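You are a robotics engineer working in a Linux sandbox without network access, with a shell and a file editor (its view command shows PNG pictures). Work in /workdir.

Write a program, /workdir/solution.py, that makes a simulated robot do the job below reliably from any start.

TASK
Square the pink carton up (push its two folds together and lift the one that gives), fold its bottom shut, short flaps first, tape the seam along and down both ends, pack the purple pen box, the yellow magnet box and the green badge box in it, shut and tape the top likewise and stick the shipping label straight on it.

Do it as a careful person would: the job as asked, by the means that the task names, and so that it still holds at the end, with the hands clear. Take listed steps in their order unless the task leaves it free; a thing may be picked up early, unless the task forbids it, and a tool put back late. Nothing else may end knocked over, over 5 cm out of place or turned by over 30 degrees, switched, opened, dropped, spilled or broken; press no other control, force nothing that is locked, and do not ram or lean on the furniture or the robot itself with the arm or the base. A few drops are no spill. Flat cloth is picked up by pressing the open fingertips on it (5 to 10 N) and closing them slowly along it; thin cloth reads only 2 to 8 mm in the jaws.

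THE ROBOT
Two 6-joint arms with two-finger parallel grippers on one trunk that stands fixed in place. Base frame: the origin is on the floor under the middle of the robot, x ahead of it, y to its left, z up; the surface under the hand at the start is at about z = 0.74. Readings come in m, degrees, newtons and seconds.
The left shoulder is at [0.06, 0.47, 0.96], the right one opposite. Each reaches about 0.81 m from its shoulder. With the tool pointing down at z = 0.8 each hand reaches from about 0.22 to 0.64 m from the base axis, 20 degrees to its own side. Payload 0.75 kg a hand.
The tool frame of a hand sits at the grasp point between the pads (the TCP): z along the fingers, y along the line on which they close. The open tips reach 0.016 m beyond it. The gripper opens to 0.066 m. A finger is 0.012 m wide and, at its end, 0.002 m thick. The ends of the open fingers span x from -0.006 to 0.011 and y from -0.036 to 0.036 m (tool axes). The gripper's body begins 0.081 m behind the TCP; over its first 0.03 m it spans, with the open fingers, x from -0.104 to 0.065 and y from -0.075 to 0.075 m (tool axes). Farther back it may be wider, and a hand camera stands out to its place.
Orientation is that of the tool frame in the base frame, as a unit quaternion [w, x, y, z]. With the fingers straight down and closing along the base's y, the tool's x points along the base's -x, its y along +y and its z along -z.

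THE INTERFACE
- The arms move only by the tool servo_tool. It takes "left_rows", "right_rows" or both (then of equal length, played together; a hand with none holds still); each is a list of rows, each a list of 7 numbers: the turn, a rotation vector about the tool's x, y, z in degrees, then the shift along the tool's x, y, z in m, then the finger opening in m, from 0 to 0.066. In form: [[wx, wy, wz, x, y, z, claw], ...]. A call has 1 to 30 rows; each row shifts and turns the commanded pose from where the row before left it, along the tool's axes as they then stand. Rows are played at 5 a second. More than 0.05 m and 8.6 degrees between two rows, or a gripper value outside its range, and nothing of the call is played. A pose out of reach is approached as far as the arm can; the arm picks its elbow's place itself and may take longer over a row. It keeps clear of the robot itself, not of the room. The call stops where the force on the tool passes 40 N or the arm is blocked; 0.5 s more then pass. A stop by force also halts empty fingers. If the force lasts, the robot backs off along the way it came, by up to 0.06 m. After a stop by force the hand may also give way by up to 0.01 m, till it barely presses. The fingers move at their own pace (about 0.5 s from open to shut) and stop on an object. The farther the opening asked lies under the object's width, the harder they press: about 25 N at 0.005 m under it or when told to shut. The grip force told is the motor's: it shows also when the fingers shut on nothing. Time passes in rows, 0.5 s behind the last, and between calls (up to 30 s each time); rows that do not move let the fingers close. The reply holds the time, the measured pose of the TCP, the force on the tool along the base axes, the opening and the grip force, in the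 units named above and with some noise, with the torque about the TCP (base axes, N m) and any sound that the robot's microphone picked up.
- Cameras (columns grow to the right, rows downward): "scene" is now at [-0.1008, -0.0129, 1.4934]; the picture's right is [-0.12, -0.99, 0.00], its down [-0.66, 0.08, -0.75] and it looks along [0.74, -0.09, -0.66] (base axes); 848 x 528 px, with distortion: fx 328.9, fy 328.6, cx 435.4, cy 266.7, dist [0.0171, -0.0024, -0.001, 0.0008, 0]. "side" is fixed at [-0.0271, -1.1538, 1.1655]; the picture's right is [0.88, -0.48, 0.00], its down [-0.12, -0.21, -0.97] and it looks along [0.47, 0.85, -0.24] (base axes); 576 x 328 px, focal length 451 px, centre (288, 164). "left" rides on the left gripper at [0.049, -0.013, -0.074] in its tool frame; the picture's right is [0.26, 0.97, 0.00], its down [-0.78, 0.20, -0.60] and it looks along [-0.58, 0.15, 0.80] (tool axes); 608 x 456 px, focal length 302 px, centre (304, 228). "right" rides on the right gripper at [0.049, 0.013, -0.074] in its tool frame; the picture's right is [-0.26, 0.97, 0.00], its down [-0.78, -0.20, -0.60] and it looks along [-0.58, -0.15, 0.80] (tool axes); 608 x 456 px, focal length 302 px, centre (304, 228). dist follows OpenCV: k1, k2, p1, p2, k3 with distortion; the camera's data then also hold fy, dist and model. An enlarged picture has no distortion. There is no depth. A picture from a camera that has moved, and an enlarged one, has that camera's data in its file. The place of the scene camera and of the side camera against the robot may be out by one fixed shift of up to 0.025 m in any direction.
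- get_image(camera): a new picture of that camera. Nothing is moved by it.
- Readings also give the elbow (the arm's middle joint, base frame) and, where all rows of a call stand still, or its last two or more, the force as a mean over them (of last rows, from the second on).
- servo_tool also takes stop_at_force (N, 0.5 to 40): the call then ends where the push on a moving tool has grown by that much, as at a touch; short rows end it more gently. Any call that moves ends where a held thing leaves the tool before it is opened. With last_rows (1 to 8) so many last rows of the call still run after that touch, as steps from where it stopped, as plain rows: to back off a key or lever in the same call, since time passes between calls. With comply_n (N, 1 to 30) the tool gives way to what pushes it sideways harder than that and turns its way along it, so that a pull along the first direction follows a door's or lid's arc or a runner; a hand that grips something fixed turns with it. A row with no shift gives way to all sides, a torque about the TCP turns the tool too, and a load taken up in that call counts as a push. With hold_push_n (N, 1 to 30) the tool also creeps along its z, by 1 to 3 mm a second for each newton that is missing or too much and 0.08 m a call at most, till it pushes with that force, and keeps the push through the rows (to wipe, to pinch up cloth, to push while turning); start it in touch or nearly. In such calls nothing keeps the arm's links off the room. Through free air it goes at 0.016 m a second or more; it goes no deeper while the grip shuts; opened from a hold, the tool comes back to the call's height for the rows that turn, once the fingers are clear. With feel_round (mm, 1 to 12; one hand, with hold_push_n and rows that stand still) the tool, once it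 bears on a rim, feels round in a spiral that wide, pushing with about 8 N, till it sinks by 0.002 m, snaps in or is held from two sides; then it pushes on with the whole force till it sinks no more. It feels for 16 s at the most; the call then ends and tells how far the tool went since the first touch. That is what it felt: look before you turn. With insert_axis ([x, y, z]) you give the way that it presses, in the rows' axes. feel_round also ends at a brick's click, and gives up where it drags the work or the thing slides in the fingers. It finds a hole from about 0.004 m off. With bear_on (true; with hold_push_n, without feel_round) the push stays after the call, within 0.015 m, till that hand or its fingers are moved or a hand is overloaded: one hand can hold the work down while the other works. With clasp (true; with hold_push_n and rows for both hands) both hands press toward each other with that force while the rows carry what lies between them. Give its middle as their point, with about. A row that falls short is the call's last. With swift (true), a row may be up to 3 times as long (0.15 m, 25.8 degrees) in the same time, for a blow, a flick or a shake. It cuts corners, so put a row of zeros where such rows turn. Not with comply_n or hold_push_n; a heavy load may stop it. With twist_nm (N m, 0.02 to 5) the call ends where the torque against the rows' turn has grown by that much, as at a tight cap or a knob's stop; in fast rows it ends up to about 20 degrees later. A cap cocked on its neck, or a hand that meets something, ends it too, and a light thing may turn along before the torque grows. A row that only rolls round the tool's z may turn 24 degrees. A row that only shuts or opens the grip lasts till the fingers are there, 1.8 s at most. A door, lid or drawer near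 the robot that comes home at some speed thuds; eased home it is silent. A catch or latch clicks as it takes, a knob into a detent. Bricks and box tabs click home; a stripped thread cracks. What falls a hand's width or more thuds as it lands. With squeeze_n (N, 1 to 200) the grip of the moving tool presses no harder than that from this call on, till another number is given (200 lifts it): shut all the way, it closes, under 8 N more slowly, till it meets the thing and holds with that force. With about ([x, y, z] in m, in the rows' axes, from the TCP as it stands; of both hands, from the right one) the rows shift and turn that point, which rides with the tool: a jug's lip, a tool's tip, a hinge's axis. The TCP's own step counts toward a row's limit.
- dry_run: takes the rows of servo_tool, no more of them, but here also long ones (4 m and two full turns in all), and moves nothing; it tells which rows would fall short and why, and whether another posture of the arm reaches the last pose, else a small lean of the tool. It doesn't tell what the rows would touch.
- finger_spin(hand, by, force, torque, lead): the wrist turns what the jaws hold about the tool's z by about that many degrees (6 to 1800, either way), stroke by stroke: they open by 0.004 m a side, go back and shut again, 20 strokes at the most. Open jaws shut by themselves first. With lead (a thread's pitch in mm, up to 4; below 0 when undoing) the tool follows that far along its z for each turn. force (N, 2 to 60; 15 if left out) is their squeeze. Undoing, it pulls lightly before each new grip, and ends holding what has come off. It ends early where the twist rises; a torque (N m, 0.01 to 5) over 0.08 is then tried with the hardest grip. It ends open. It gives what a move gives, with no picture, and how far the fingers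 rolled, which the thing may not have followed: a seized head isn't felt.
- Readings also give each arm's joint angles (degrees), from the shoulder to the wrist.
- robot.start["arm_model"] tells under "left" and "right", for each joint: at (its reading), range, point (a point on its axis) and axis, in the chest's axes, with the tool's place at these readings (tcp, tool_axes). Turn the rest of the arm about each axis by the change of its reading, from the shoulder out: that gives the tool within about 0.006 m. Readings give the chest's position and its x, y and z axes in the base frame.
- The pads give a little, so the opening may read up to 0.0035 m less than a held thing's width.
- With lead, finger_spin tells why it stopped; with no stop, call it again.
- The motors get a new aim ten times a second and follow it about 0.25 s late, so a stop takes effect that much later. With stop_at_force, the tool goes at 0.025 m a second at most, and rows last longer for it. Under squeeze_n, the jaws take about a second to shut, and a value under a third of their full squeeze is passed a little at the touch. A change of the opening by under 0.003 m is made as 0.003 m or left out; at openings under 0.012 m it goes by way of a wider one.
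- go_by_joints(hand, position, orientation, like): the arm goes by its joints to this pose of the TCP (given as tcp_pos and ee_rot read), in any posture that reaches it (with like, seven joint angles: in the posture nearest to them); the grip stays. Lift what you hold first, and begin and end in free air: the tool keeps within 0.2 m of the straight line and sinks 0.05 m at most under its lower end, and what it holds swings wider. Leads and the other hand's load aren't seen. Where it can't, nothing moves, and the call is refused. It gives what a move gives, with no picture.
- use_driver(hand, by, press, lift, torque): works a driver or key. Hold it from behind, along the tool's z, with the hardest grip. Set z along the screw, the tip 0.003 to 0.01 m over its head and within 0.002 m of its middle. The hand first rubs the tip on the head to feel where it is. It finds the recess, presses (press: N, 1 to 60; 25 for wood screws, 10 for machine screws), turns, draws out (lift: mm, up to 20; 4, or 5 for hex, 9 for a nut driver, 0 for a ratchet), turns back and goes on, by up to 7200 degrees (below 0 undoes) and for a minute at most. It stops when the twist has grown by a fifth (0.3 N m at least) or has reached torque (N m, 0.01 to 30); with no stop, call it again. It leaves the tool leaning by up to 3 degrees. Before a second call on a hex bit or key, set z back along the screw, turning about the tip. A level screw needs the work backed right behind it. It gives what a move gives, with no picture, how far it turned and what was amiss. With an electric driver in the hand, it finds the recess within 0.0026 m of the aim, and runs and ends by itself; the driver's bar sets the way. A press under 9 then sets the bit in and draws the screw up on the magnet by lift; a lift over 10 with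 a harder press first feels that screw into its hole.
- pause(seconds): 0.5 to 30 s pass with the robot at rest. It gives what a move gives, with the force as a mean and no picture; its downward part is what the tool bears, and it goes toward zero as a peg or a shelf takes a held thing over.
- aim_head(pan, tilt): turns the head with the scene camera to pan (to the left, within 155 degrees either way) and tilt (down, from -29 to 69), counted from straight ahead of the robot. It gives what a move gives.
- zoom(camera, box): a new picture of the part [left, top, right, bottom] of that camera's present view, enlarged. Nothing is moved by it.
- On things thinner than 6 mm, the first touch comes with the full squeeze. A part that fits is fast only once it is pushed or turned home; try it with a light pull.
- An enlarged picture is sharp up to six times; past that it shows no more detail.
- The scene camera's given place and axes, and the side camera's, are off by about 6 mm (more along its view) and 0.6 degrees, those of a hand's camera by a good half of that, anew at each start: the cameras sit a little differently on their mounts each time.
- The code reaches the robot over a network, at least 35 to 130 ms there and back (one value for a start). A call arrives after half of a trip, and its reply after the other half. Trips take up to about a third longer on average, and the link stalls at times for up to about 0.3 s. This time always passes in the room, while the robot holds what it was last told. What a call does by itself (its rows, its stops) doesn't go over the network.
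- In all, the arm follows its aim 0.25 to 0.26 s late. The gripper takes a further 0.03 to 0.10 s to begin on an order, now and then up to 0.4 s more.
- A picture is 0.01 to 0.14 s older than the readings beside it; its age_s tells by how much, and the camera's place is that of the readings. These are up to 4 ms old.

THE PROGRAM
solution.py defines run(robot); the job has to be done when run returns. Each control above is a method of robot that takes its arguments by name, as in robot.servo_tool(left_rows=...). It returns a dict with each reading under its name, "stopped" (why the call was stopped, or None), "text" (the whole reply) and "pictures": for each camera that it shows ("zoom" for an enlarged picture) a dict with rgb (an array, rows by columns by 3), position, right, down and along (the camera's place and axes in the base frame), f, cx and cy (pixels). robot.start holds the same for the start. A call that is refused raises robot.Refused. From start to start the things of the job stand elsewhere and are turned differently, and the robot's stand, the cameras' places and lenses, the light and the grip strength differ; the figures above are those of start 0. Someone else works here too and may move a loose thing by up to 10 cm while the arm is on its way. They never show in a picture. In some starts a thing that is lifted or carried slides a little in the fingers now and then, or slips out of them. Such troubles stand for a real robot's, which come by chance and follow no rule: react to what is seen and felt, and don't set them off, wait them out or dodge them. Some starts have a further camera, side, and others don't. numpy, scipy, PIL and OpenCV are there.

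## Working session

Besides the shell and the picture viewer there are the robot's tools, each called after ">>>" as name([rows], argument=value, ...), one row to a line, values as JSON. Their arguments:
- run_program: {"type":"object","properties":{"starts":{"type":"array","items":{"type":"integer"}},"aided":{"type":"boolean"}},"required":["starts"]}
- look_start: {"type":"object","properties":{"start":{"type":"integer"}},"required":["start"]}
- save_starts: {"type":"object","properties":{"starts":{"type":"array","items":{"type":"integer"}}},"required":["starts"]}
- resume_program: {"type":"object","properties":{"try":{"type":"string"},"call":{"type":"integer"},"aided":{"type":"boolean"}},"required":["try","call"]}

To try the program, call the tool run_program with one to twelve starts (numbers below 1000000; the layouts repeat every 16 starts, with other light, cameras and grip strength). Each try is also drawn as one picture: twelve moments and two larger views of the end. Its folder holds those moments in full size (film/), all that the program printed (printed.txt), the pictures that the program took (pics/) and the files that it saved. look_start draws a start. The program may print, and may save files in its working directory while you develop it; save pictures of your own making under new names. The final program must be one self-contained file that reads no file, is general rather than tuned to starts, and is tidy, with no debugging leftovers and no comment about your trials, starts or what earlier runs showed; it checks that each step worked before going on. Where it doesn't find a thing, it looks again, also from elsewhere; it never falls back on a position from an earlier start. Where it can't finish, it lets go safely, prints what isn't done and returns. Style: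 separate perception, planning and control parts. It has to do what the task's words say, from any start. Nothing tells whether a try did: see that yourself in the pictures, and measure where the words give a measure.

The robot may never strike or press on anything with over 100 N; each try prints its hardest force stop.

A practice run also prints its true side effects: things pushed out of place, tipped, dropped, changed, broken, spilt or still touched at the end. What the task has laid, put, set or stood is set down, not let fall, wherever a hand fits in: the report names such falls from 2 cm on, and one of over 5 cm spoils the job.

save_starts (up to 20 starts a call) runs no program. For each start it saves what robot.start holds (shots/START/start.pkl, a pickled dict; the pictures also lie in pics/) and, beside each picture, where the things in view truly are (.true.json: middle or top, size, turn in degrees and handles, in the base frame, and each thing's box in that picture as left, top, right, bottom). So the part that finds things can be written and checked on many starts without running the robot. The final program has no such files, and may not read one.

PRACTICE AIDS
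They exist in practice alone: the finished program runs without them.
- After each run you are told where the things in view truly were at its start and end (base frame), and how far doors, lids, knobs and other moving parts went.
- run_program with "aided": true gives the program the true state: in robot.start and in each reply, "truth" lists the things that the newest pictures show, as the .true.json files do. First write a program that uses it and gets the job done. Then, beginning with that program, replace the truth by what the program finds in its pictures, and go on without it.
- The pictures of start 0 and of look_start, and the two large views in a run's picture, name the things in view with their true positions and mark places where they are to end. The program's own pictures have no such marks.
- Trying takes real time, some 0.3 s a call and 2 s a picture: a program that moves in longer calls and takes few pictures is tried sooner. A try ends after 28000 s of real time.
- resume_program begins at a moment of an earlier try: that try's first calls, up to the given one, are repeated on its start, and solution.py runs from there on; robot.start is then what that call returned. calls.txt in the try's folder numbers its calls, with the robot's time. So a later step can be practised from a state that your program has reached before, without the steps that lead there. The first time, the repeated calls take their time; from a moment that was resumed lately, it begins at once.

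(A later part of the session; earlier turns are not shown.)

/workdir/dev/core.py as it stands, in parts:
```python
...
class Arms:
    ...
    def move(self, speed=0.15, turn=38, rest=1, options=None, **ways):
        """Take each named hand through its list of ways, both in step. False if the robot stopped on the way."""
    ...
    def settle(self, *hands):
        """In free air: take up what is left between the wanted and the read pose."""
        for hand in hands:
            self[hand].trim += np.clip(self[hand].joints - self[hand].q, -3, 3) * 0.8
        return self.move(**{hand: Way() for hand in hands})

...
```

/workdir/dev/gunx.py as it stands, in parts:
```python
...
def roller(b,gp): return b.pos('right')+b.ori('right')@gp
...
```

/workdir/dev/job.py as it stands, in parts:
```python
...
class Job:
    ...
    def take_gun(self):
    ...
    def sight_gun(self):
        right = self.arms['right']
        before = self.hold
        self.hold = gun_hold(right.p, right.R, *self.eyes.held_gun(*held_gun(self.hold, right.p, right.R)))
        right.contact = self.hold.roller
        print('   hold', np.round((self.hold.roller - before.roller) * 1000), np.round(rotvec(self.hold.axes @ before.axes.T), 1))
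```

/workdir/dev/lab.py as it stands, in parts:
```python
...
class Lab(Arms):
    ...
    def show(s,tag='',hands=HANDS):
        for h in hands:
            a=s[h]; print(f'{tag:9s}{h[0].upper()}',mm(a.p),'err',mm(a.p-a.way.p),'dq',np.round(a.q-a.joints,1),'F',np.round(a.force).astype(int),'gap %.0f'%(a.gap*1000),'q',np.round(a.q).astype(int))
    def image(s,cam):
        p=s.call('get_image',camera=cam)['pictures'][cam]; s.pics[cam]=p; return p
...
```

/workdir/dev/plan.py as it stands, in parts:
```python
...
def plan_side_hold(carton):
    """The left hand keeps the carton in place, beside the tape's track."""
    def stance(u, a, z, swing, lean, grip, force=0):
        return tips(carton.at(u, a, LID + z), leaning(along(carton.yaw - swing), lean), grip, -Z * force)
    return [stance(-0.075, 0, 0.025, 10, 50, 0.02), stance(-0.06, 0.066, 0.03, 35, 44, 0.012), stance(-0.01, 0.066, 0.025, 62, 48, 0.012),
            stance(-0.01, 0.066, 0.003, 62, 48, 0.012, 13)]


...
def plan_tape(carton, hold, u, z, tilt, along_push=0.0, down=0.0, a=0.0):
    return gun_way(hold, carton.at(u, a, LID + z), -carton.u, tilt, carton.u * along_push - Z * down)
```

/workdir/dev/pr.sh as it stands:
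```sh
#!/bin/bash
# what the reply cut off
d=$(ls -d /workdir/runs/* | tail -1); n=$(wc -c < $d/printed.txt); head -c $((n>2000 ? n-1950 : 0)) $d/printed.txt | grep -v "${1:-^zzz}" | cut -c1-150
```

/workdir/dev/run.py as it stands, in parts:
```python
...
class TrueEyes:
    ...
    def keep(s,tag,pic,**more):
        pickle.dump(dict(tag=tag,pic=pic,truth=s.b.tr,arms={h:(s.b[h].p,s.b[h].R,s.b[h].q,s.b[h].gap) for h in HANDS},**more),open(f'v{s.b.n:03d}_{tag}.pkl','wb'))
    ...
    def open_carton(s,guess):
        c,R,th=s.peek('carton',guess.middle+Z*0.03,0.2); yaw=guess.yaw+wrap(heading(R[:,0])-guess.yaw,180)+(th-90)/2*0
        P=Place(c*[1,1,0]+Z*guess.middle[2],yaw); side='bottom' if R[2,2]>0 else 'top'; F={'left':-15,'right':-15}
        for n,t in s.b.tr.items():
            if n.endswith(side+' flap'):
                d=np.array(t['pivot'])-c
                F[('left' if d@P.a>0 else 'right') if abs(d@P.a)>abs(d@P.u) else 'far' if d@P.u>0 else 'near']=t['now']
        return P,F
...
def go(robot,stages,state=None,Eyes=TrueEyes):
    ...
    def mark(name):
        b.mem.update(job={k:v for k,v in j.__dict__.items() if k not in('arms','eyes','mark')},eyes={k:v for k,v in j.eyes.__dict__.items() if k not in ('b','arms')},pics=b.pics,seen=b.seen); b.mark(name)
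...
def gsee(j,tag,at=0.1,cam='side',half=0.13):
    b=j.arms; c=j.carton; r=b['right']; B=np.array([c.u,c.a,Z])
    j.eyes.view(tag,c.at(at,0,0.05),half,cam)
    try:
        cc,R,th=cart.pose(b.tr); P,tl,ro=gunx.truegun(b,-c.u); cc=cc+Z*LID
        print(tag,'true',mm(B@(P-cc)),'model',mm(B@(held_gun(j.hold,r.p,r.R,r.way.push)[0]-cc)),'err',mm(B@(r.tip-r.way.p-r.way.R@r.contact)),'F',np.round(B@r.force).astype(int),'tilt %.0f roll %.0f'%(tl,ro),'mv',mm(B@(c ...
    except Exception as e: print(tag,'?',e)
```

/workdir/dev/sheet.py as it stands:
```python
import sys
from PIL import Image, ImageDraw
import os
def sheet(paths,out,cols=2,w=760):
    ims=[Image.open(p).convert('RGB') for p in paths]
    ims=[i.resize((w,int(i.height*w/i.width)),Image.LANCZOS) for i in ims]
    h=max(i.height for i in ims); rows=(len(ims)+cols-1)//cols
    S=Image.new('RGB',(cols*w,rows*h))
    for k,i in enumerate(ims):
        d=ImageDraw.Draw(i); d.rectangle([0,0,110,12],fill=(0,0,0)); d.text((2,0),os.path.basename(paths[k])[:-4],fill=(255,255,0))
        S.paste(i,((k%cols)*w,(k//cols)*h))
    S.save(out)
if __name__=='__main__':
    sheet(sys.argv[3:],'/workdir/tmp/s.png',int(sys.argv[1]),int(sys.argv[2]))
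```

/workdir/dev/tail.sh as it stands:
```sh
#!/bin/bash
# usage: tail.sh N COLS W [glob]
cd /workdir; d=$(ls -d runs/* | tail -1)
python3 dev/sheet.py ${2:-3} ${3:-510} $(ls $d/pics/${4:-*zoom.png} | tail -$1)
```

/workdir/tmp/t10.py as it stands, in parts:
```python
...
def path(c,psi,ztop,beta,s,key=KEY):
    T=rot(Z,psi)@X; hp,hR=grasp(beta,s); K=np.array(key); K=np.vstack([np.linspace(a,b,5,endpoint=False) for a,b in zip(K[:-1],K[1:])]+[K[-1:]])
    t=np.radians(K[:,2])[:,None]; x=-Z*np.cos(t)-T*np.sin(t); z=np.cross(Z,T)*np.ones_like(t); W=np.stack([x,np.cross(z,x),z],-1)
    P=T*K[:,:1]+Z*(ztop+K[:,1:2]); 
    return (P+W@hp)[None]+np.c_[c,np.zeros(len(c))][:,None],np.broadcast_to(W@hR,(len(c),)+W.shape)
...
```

>>> resume_program(try="064_start15", call=140, aided=true)

```text
start 15: the program ran to its end; ended at 319 s after 38 calls; force stops 0; side effects: order carton back bottom is still touched; order carton front bottom is still touched; order gun is still touched; picture: runs/068_start15/film.png
truly, at the start (base frame, m): pink carton middle [0.47, -0.105, 0.742], turned -90.0 degrees; purple pen box middle [0.453, 0.189, 0.755], turned 16.0 degrees; pink carton inside top [0.425, -0.105, 0.828], turned -90.0 degrees; yellow magnet box middle [0.379, 0.06, 0.756], turned 91.0 degrees; green badge box middle [0.477, 0.059, 0.758], turned 7.0 degrees; shipping label middle [0.6, 0.12, 0.815], turned -90.0 degrees; pink carton back bottom flap middle [0.376, -0.275, 0.752], turned to 0.0 degrees (shut 90.0, open 0.0); pink carton front bottom flap middle [0.376, -0.105, 0.742], turned to 0.0 degrees (shut 90.0, open 0.0); pink carton left bottom flap middle [0.38, -0.07, 0.749], turned to 0.0 degrees (shut 90.0, open 0.0); pink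 carton back wall middle [0.47, -0.275, 0.752], turned to 178.0 degrees (shut 90.0, open 0.0); pink carton right bottom flap middle [0.38, -0.31, 0.745], turned to -0.0 degrees (shut 90.0, open 0.0); pink carton left wall middle [0.47, -0.07, 0.749], turned to 2.0 degrees (shut 90.0, open 0.0); pink carton right wall middle [0.47, -0.31, 0.745], turned to 2.0 degrees (shut 90.0, open 0.0); pink carton back top flap middle [0.564, -0.275, 0.752], turned to 0.0 degrees (shut 90.0, open 0.0); pink carton front top flap middle [0.564, -0.105, 0.742], turned to 0.0 degrees (shut 90.0, open 0.0); pink carton left top flap middle [0.56, -0.07, 0.749], turned to 0.0 degrees (shut 90.0, open 0.0)
truly, at the end (base frame, m): pink carton middle [0.367, -0.189, 0.877], turned -24.0 degrees; purple pen box middle [0.463, 0.272, 0.755], turned -14.0 degrees; pink carton inside top [0.402, -0.11, 0.921], turned -24.0 degrees; yellow magnet box middle [0.462, 0.373, 0.756], turned 167.0 degrees; green badge box middle [0.382, 0.427, 0.758], turned -13.0 degrees; shipping label middle [0.6, 0.12, 0.815], turned -90.0 degrees; pink carton left bottom flap middle [0.329, -0.077, 0.923], turned to 90.0 degrees (shut 90.0, open 0.0); pink carton left wall middle [0.289, -0.06, 0.876], turned to 90.8 degrees (shut 90.0, open 0.0); pink carton back bottom flap middle [0.417, -0.069, 0.927], turned to 90.3 degrees (shut 90.0, open 0.0); pink carton front bottom flap middle [0.384, -0.15, 0.931], turned to 85.0 degrees (shut 90.0, open 0.0); teal tape gun middle [0.605, -0.19, 0.993], turned 156.0 degrees; pink carton left top flap middle [0.289, -0.06, 0.786], turned to -0.0 degrees (shut 90.0, open 0.0); pink carton right bottom flap middle [0.473, -0.141, 0.92], turned to 94.1 degrees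 (shut 90.0, open 0.0); pink carton back top flap middle [0.435, -0.03, 0.783], turned to 0.7 degrees (shut 90.0, open 0.0); pink carton front top flap middle [0.368, -0.188, 0.783], turned to 1.8 degrees (shut 90.0, open 0.0); pink carton right wall middle [0.512, -0.158, 0.877], turned to 90.8 degrees (shut 90.0, open 0.0)
truly, parts that move: pink carton back bottom flap turns from 90 (shut) to 0 (open) degrees: 0 at the start, -14.9 to 90.3 on the way, 90.3 at the end; pink carton front bottom flap turns from 90 (shut) to 0 (open) degrees: 0 at the start, -13.5 to 90.3 on the way, 85 at the end; pink carton left bottom flap turns from 90 (shut) to 0 (open) degrees: 0 at the start, 0 to 90.1 on the way, 90 at the end; pink carton back wall turns from 90 (shut) to 0 (open) degrees: 178 at the start, 89.2 to 178 on the way, 89.2 at the end; pink carton right bottom flap turns from 90 (shut) to 0 (open) degrees: -0 at the start, -0 to 94.2 on the way, 94.1 at the end; pink carton left wall turns from 90 (shut) to 0 (open) degrees: 2 at the start, 2 to 90.8 on the way, 90.8 at the end; pink carton right wall turns from 90 (shut) to 0 (open) degrees: 2 at the start, 2 to 90.8 on the way, 90.8 at the end; pink carton back top flap turns from 90 (shut) to 0 (open) degrees: 0 at the start, -0.1 to 1.3 on the way, 0.7 at the end
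carton C [ 399 -107  876] hd -23 e [ 0. -0.  1.] th 90 fb:-14 lb:83 rb:94
   room right 23
   room left 13
carton C [ 401 -111  876] hd -24 e [-0.  0.  1.] th 91 bb:-9 fb:90 ft:3 lb:90 rb:94
long     L [408 -69 940] err [-2  0 -2] dq [ 0.2 -0.1  0.2 -1.   0.1 -0.1] F [ 1 -2  7] gap 40 q [ 46  43  62  52  53 -79]
long     R [ 384 -145  941] err [ 4 -6 -4] dq [-0.5  0.5 -0.3 -1.5  0.6  0. ] F [ 3 -1 10] gap 41 q [ 40   8 107  18  40 -39]
carton C [ 402 -108  876] hd -24 e [ 0. -0.  1.] th 91 bb:90 fb:90 lb:90 rb:94
straddle L [323 -72 949] err [ 0 -1  4] dq [ 0.  -0.2 -0.3 -0.  -0.  -0.6] F [ 0 -1 17] gap 66 q [ 73  29  83 -54  37  75]
straddle C [ 401 -109  876] hd -24 e [-0. -0.  1.] th 91 bb:90 fb:85 lb:90 rb:94
MARK shut_long call 156 t 287.9
grip     R [ 438 -543  763] err [-1  0 -2] dq [-0.1  0.5 -0.1  0.3 -0.2 -0.5] F [1 0 2] gap 22 q [ -14   31  108 -171  -47  -31]
   hold [-3.  5. 13.] [-0.1 -7.3  2.1]
MARK take_gun call 165 t 309.6
carton C [ 401 -109  876] hd -24 e [-0.  0.  1.] th 91 bb:90 fb:85 lb:90 rb:94
hover true [141   3 -42] model [151   0 -39] err [-1  0 -1] F [ 1  0 -3] tilt -21 roll -1 mv [0 0] hd 0 gap 22
touch true [134  -1 -51] model [142  -2 -46] err [ 6 -2 -8] F [ 7  3 -4] tilt -20 roll -1 mv [0 0] hd 0 gap 22
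   NOTE ['heard: rip']
N2 true [135  -1 -52] model [141  -2 -46] err [ 5 -2 -9] F [ 4  0 -5] tilt -20 roll -1 mv [0 0] hd 0 gap 22
N4 true [134   5 -57] model [131   2 -45] err [-4  2 -8] F [ 6  0 -5] tilt -17 roll -1 mv [0 0] hd 0 gap 24
N6 true [136   9 -62] model [123   5 -44] err [-11   5  -8] F [ 5 -1 -5] tilt -14 roll -0 mv [0 0] hd 0 gap 25
MARK w1 call 178 t 318.6
```

```bash
cd /workdir; dev/pr.sh; dev/tail.sh 6 3 480
```

```text
(no output)
```

View /workdir/tmp/s.png

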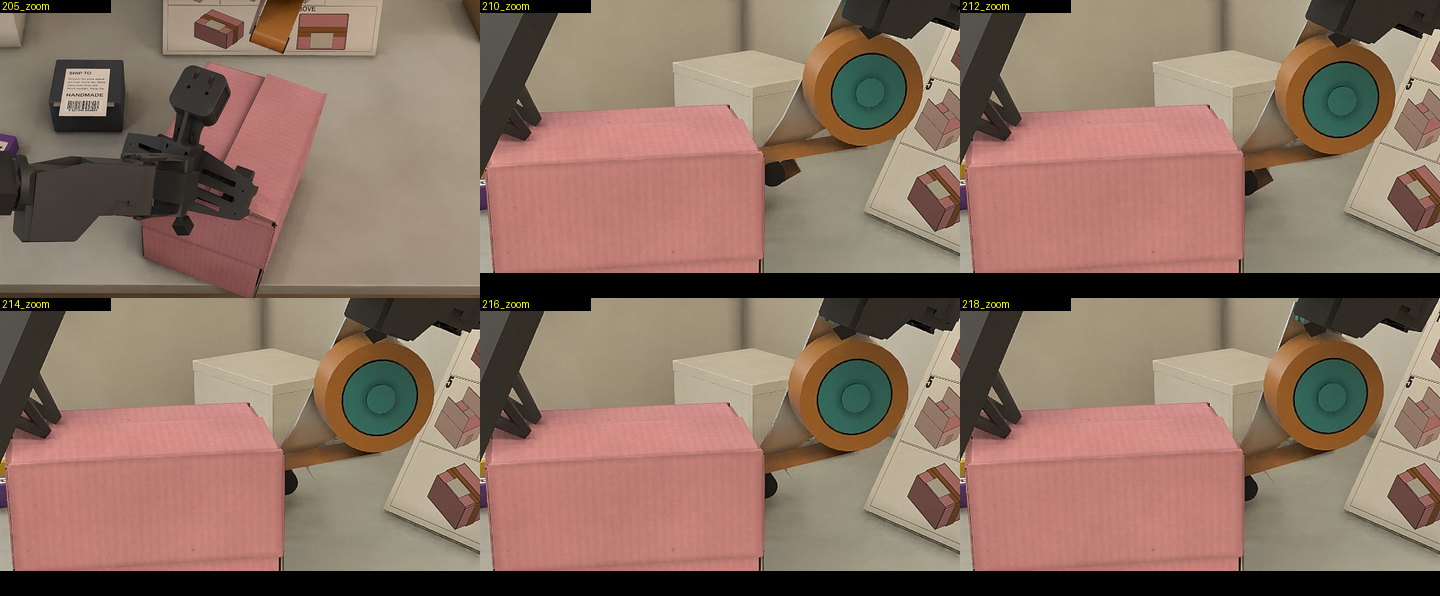

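```bash
cd /workdir
cat > solution.py <<'F'
import sys; sys.path.insert(0,'/workdir/dev')
from run import *
def far(j):
    b=j.arms; j.carton=j.eyes.open_carton(j.carton)[0]; T=lambda *a,**k: plan_tape(j.carton,j.hold,*a,**k)
    b.move(right=[T(.16,.0,-20),T(.158,-.028,-20)]); b.settle('right')
    b.move(right=[T(.14,-.028,-20),T(.14,-.028,-20,-4,0)],speed=0.04,rest=2); gsee(j,'w1')
    b.move(right=T(.14,-.004,-8,-2.5,-1.5),speed=0.04); gsee(j,'up')
    b.move(right=[T(.136,.009,5,-1.5,0),T(.122,.013,20,-1.5,2)],speed=0.04,turn=25); gsee(j,'edge')
    b.move(right=T(.108,.012,28,-2,5),speed=0.04,turn=25); gsee(j,'top')
    b.move(right=T(.045,.012,30,-3,5),speed=0.04); gsee(j,'45',0.05,'scene',0.17)
def side(j):
    b=j.arms; b.move(left=plan_side_hold(j.carton),speed=0.1); b.show('side',['left']); gsee(j,'side',0,'scene',0.17)
def near(j):
    b=j.arms; T=lambda *a,**k: plan_tape(j.carton,j.hold,*a,**k)
    b.move(right=T(-.03,.012,38,-3,5),speed=0.04); gsee(j,'-30',0)
    b.move(right=T(-.115,.012,48,-3,5),speed=0.04); gsee(j,'-115',-.1)
    j.mark('edge')
    b.move(right=[T(-.135,.012,54,-2,1),T(-.152,.004,58,-1,0),T(-.152,-.045,58,0,1)],speed=0.04); gsee(j,'down',-.1)
    b.move(right=T(-.136,-.048,58,4,1),speed=0.04,rest=2); gsee(j,'w2',-.1)
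    for t in (45,33):
        b.move(right=T(-.136,-.048,t,4,1),speed=0.04,turn=20); gsee(j,'cut',-.1)
    b.move(right=T(-.17,-.04,33),speed=0.05); gsee(j,'off',-.1,'scene',0.17)
def run(robot): go(robot,[far,side,near],'/workdir/runs/068_start15/take_gun.pkl')
F
```

```text
(no output)
```

>>> resume_program(try="068_start15", call=165, aided=true)

```text
start 15: the program ran to its end; ended at 352 s after 30 calls; force stops 0; side effects: order carton left is still touched; order carton back bottom is still touched; order gun is still touched; order carton front bottom is still touched; picture: runs/069_start15/film.png
truly, at the start (base frame, m): pink carton middle [0.47, -0.105, 0.742], turned -90.0 degrees; purple pen box middle [0.453, 0.189, 0.755], turned 16.0 degrees; pink carton inside top [0.425, -0.105, 0.828], turned -90.0 degrees; yellow magnet box middle [0.379, 0.06, 0.756], turned 91.0 degrees; green badge box middle [0.477, 0.059, 0.758], turned 7.0 degrees; shipping label middle [0.6, 0.12, 0.815], turned -90.0 degrees; pink carton back bottom flap middle [0.376, -0.275, 0.752], turned to 0.0 degrees (shut 90.0, open 0.0); pink carton front bottom flap middle [0.376, -0.105, 0.742], turned to 0.0 degrees (shut 90.0, open 0.0); pink carton left bottom flap middle [0.38, -0.07, 0.749], turned to 0.0 degrees (shut 90.0, open 0.0); pink carton back wall middle [0.47, -0.275, 0.752], turned to 178.0 degrees (shut 90.0, open 0.0); pink carton right bottom flap middle [0.38, -0.31, 0.745], turned to -0.0 degrees (shut 90.0, open 0.0); pink carton left wall middle [0.47, -0.07, 0.749], turned to 2.0 degrees (shut 90.0, open 0.0); pink carton right wall middle [0.47, -0.31, 0.745], turned to 2.0 degrees (shut 90.0, open 0.0); pink carton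 back top flap middle [0.564, -0.275, 0.752], turned to 0.0 degrees (shut 90.0, open 0.0); pink carton front top flap middle [0.564, -0.105, 0.742], turned to 0.0 degrees (shut 90.0, open 0.0); pink carton left top flap middle [0.56, -0.07, 0.749], turned to 0.0 degrees (shut 90.0, open 0.0)
truly, at the end (base frame, m): pink carton middle [0.296, -0.081, 0.876], turned -8.0 degrees; purple pen box middle [0.463, 0.272, 0.755], turned -14.0 degrees; yellow magnet box middle [0.462, 0.373, 0.756], turned 167.0 degrees; green badge box middle [0.382, 0.427, 0.758], turned -13.0 degrees; shipping label middle [0.6, 0.12, 0.815], turned -90.0 degrees; pink carton right bottom flap middle [0.388, -0.005, 0.921], turned to 93.1 degrees (shut 90.0, open 0.0); pink carton right wall middle [0.431, -0.012, 0.876], turned to 88.3 degrees (shut 90.0, open 0.0); teal tape gun middle [0.255, -0.066, 1.061], turned -35.0 degrees; pink carton front bottom flap middle [0.3, -0.048, 0.954], turned to 50.8 degrees (shut 90.0, open 0.0); pink carton back bottom flap middle [0.319, 0.05, 0.942], turned to 69.8 degrees (shut 90.0, open 0.0); pink carton right top flap middle [0.431, -0.013, 0.787], turned to 0.1 degrees (shut 90.0, open 0.0); pink carton back wall middle [0.324, 0.09, 0.876], turned to 91.7 degrees (shut 90.0, open 0.0); pink carton left bottom flap middle [0.232, 0.014, 0.924], turned to 88.6 degrees (shut 90.0, open 0.0); pink carton front top flap middle [0.296, -0.084, 0.783], turned to -3.4 degrees (shut 90.0, open 0.0); pink carton left wall middle [0.189, 0.021, 0.876], turned to 88.3 degrees (shut 90.0, open 0.0); pink carton back top flap middle [0.324, 0.088, 0.783], turned to 2.5 degrees (shut 90.0, open 0.0)
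truly, parts that move: pink carton back bottom flap turns from 90 (shut) to 0 (open) degrees: 0 at the start, -14.9 to 90.4 on the way, 69.8 at the end; pink carton front bottom flap turns from 90 (shut) to 0 (open) degrees: 0 at the start, -13.5 to 90.3 on the way, 50.8 at the end; pink carton left bottom flap turns from 90 (shut) to 0 (open) degrees: 0 at the start, 0 to 90.9 on the way, 88.6 at the end; pink carton back wall turns from 90 (shut) to 0 (open) degrees: 178 at the start, 89.2 to 178 on the way, 91.7 at the end; pink carton right bottom flap turns from 90 (shut) to 0 (open) degrees: -0 at the start, -0 to 94.2 on the way, 93.1 at the end; pink carton left wall turns from 90 (shut) to 0 (open) degrees: 2 at the start, 2 to 90.8 on the way, 88.3 at the end; pink carton right wall turns from 90 (shut) to 0 (open) degrees: 2 at the start, 2 to 90.8 on the way, 88.3 at the end; pink carton back top flap turns from 90 (shut) to 0 (open) degrees: 0 at the start, -1.2 to 2.5 on the way, 2.5 at the end
carton C [ 401 -109  876] hd -24 e [-0.  0.  1.] th 91 bb:90 fb:85 lb:90 rb:94
   NOTE ['heard: rip']
w1 true [136  14 -42] model [136   4 -35] err [-4  4 -7] F [ 7  1 -5] tilt -18 roll -3 mv [0 0] hd 0 gap 24
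   NOTE ['heard: rip']
up true [136  21 -17] model [129   9  -8] err [-13   9  -3] F [ 6  4 -4] tilt -6 roll -3 mv [0 0] hd 0 gap 24
edge true [135   9  -3] model [124  -3   6] err [ 2 -3 -7] F [ 5  3 -3] tilt 21 roll -2 mv [0 0] hd 0 gap 22
   NOTE ['heard: rip']
top true [135   6 -12] model [119  -6  -4] err [  8  -7 -13] F [ 8  3 -4] tilt 29 roll -1 mv [-4 -1] hd -0 gap 23
45 true [131   9  -2] model [ 78  -6 -10] err [ 19 -12 -12] F [11  3 -5] tilt 42 roll -1 mv [-15  -6] hd -0 gap 27
MARK far call 179 t 326.0
side     L [414 -32 940] err [-3  0 -3] dq [ 0.3  0.1  0.2 -0.5  0.3 -0.2] F [-3  2 18] gap 12 q [ 46  33  77  47  41 -70]
side true [132  44 -12] model [140 -47  -2] err [ -9  -3 -13] F [ 5  3 -4] tilt 25 roll -19 mv [-105   44] hd 9 gap 22
MARK side call 181 t 331.3
-30 true [130  16   3] model [ 85 -48   3] err [12 -6 -9] F [9 4 0] tilt 45 roll -8 mv [-105   42] hd 9 gap 25
   STOP stopped in row 16 (right hand): the arm was blocked; the commanded pose is now the measured one
-115 true [125   2   9] model [ 33 -54 -16] err [0 0 0] F [0 1 0] tilt 59 roll -4 mv [-109   43] hd 8 gap 26
MARK edge call 185 t 338.6
   NOTE ['heard: snap']
down true [ 37 -56  32] model [-40 -43  -8] err [-11  14  37] F [-3 -2  7] tilt 77 roll -0 mv [-123   57] hd 14 gap 24
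w2 true [ 77 -86  12] model [  4 -53 -25] err [15  4 21] F [-2  0  0] tilt 75 roll 1 mv [-123   58] hd 14 gap 22
cut true [ 79 -88  11] model [  1 -49 -15] err [12  8 32] F [-4  1  3] tilt 63 roll 2 mv [-123   58] hd 14 gap 22
cut true [ 83 -92   8] model [  1 -45  -9] err [12 12 40] F [-4  0  8] tilt 53 roll 3 mv [-123   58] hd 14 gap 22
off true [  53 -107    3] model [-24 -58  -8] err [18  9 33] F [ 5 -4  2] tilt 50 roll 4 mv [-129   67] hd 16 gap 24
MARK near call 195 t 352.2
```

```bash
cd /workdir; dev/pr.sh; dev/tail.sh 12 4 420
```

```text
(no output)
```

View /workdir/tmp/s.png

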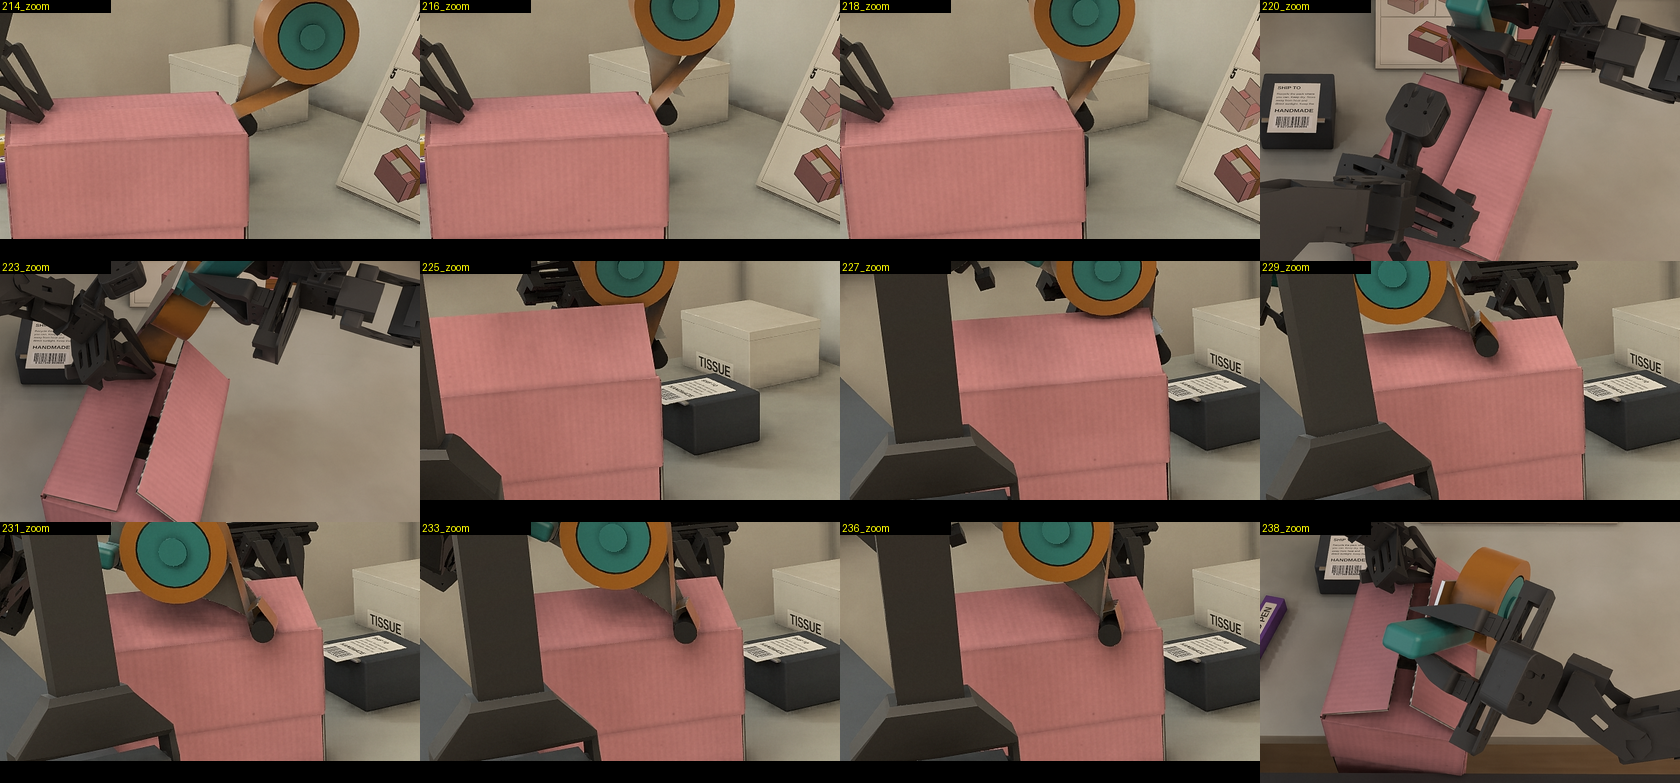

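```bash
cd /workdir; cat > solution.py <<'F'
import sys; sys.path.insert(0,'/workdir/dev')
from run import *
def L(j,tag): j.eyes.keep(tag,j.arms.image('left'))
def far(j):
    b=j.arms; j.carton=j.eyes.open_carton(j.carton)[0]; T=lambda *a,**k: plan_tape(j.carton,j.hold,*a,**k)
    b.move(right=T(.16,.025,-15)); b.settle('right'); j.sight_gun(); L(j,'hov')
    b.move(right=T(.152,-.024,-15),speed=0.06); b.settle('right'); gsee(j,'hov')
    b.move(right=[T(.136,-.024,-15),T(.136,-.024,-15,-3.5,0)],speed=0.04,rest=2); gsee(j,'w1')
    b.move(right=[T(.142,-.022,-15),T(.14,.022,10),T(.122,.022,25)],speed=0.05,turn=25); b.settle('right'); gsee(j,'edge'); j.sight_gun(); L(j,'edge')
    b.move(right=T(.112,.018,28),speed=0.04); b.settle('right'); gsee(j,'over')
    j.mark('over')
    b.move(right=T(.112,.012,28,0,5),speed=0.04,rest=2); gsee(j,'top')
    b.move(right=T(.08,.012,30,-2.5,5),speed=0.04); gsee(j,'80')
    b.move(right=T(.045,.012,30,-2.5,5),speed=0.04); gsee(j,'45',0.05,'scene',0.17); L(j,'45')
def run(robot): go(robot,[far],'/workdir/runs/068_start15/take_gun.pkl')
F
```

```text
(no output)
```

>>> resume_program(try="068_start15", call=165, aided=true)

```text
start 15: the program ran to its end; ended at 332 s after 26 calls; force stops 0; side effects: order carton back bottom is still touched; order gun is still touched; picture: runs/070_start15/film.png
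truly, at the start (base frame, m): pink carton middle [0.47, -0.105, 0.742], turned -90.0 degrees; purple pen box middle [0.453, 0.189, 0.755], turned 16.0 degrees; pink carton inside top [0.425, -0.105, 0.828], turned -90.0 degrees; yellow magnet box middle [0.379, 0.06, 0.756], turned 91.0 degrees; green badge box middle [0.477, 0.059, 0.758], turned 7.0 degrees; shipping label middle [0.6, 0.12, 0.815], turned -90.0 degrees; pink carton back bottom flap middle [0.376, -0.275, 0.752], turned to 0.0 degrees (shut 90.0, open 0.0); pink carton front bottom flap middle [0.376, -0.105, 0.742], turned to 0.0 degrees (shut 90.0, open 0.0); pink carton left bottom flap middle [0.38, -0.07, 0.749], turned to 0.0 degrees (shut 90.0, open 0.0); pink carton back wall middle [0.47, -0.275, 0.752], turned to 178.0 degrees (shut 90.0, open 0.0); pink carton right bottom flap middle [0.38, -0.31, 0.745], turned to -0.0 degrees (shut 90.0, open 0.0); pink carton left wall middle [0.47, -0.07, 0.749], turned to 2.0 degrees (shut 90.0, open 0.0); pink carton right wall middle [0.47, -0.31, 0.745], turned to 2.0 degrees (shut 90.0, open 0.0); pink carton back top flap middle [0.564, -0.275, 0.752], turned to 0.0 degrees (shut 90.0, open 0.0); pink carton front top flap middle [0.564, -0.105, 0.742], turned to 0.0 degrees (shut 90.0, open 0.0); pink carton left top flap middle [0.56, -0.07, 0.749], turned to 0.0 degrees (shut 90.0, open 0.0)
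truly, at the end (base frame, m): pink carton middle [0.367, -0.189, 0.876], turned -24.0 degrees; purple pen box middle [0.463, 0.272, 0.755], turned -14.0 degrees; pink carton inside top [0.402, -0.11, 0.921], turned -24.0 degrees; green badge box middle [0.382, 0.427, 0.758], turned -13.0 degrees; shipping label middle [0.6, 0.12, 0.815], turned -90.0 degrees; pink carton left bottom flap middle [0.329, -0.077, 0.923], turned to 90.0 degrees (shut 90.0, open 0.0); pink carton left wall middle [0.29, -0.06, 0.876], turned to 90.8 degrees (shut 90.0, open 0.0); pink carton back bottom flap middle [0.417, -0.069, 0.927], turned to 90.3 degrees (shut 90.0, open 0.0); teal tape gun middle [0.402, -0.106, 1.091], turned -20.0 degrees; pink carton front bottom flap middle [0.385, -0.149, 0.927], turned to 90.3 degrees (shut 90.0, open 0.0); pink carton back wall middle [0.435, -0.029, 0.876], turned to 89.2 degrees (shut 90.0, open 0.0); pink carton left top flap middle [0.29, -0.06, 0.786], turned to -0.0 degrees (shut 90.0, open 0.0); pink carton back top flap middle [0.435, -0.03, 0.783], turned to 0.8 degrees (shut 90.0, open 0.0); pink carton front top flap middle [0.368, -0.188, 0.783], turned to 1.8 degrees (shut 90.0, open 0.0); pink carton right wall middle [0.513, -0.158, 0.876], turned to 90.8 degrees (shut 90.0, open 0.0); pink carton right top flap middle [0.513, -0.158, 0.787], turned to -0.0 degrees (shut 90.0, open 0.0)
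truly, parts that move: pink carton back bottom flap turns from 90 (shut) to 0 (open) degrees: 0 at the start, 0 to 90.3 on the way, 90.3 at the end; pink carton front bottom flap turns from 90 (shut) to 0 (open) degrees: 0 at the start, 0 to 90.3 on the way, 90.3 at the end; pink carton left bottom flap turns from 90 (shut) to 0 (open) degrees: 0 at the start, 0 to 90 on the way, 90 at the end; pink carton back wall turns from 90 (shut) to 0 (open) degrees: 178 at the start, 89.2 to 178 on the way, 89.2 at the end; pink carton right bottom flap turns from 90 (shut) to 0 (open) degrees: -0 at the start, -0 to 94.1 on the way, 94.1 at the end; pink carton left wall turns from 90 (shut) to 0 (open) degrees: 2 at the start, 2 to 90.8 on the way, 90.8 at the end; pink carton right wall turns from 90 (shut) to 0 (open) degrees: 2 at the start, 2 to 90.8 on the way, 90.8 at the end; pink carton back top flap turns from 90 (shut) to 0 (open) degrees: 0 at the start, 0 to 0.8 on the way, 0.8 at the end
carton C [ 401 -109  876] hd -24 e [-0.  0.  1.] th 91 bb:90 fb:85 lb:90 rb:94
   hold [ 4. 10.  8.] [-0.2 -2.6  1.3]
hov true [154   2 -24] model [153   1 -24] err [1 1 0] F [ 0  0 -3] tilt -15 roll -1 mv [0 0] hd 0 gap 22
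   NOTE ['heard: rip']
w1 true [136   6 -31] model [133   3 -29] err [-3  3 -5] F [ 4  0 -5] tilt -14 roll -0 mv [0 0] hd 0 gap 23
edge true [138   6  22] model [120   1  21] err [-2  1 -1] F [ 2  2 -3] tilt 27 roll -0 mv [0 0] hd 0 gap 22
   hold [  7. -17.   6.] [ 0.3 -0.5 -2.3]
over true [114   1  18] model [114  -1  19] err [ 2 -1  1] F [ 2  3 -5] tilt 28 roll -0 mv [0 0] hd 0 gap 22
MARK over call 184 t 326.3
top true [101   2  11] model [109   0  14] err [-3  0  2] F [1 1 0] tilt 26 roll -0 mv [0 0] hd 0 gap 22
   NOTE ['heard: snap, rip, rip']
80 true [44  5 11] model [65  5 18] err [-13   4   6] F [3 3 2] tilt 23 roll -1 mv [0 0] hd 0 gap 22
   NOTE ['heard: rip']
45 true [ 7  6 11] model [30  4 19] err [-14   4   7] F [2 2 3] tilt 23 roll -1 mv [0 0] hd 0 gap 22
MARK far call 191 t 331.9
```

```bash
cd /workdir; dev/pr.sh; dev/tail.sh 12 4 420 '*.png'
```

```text
(no output)
```

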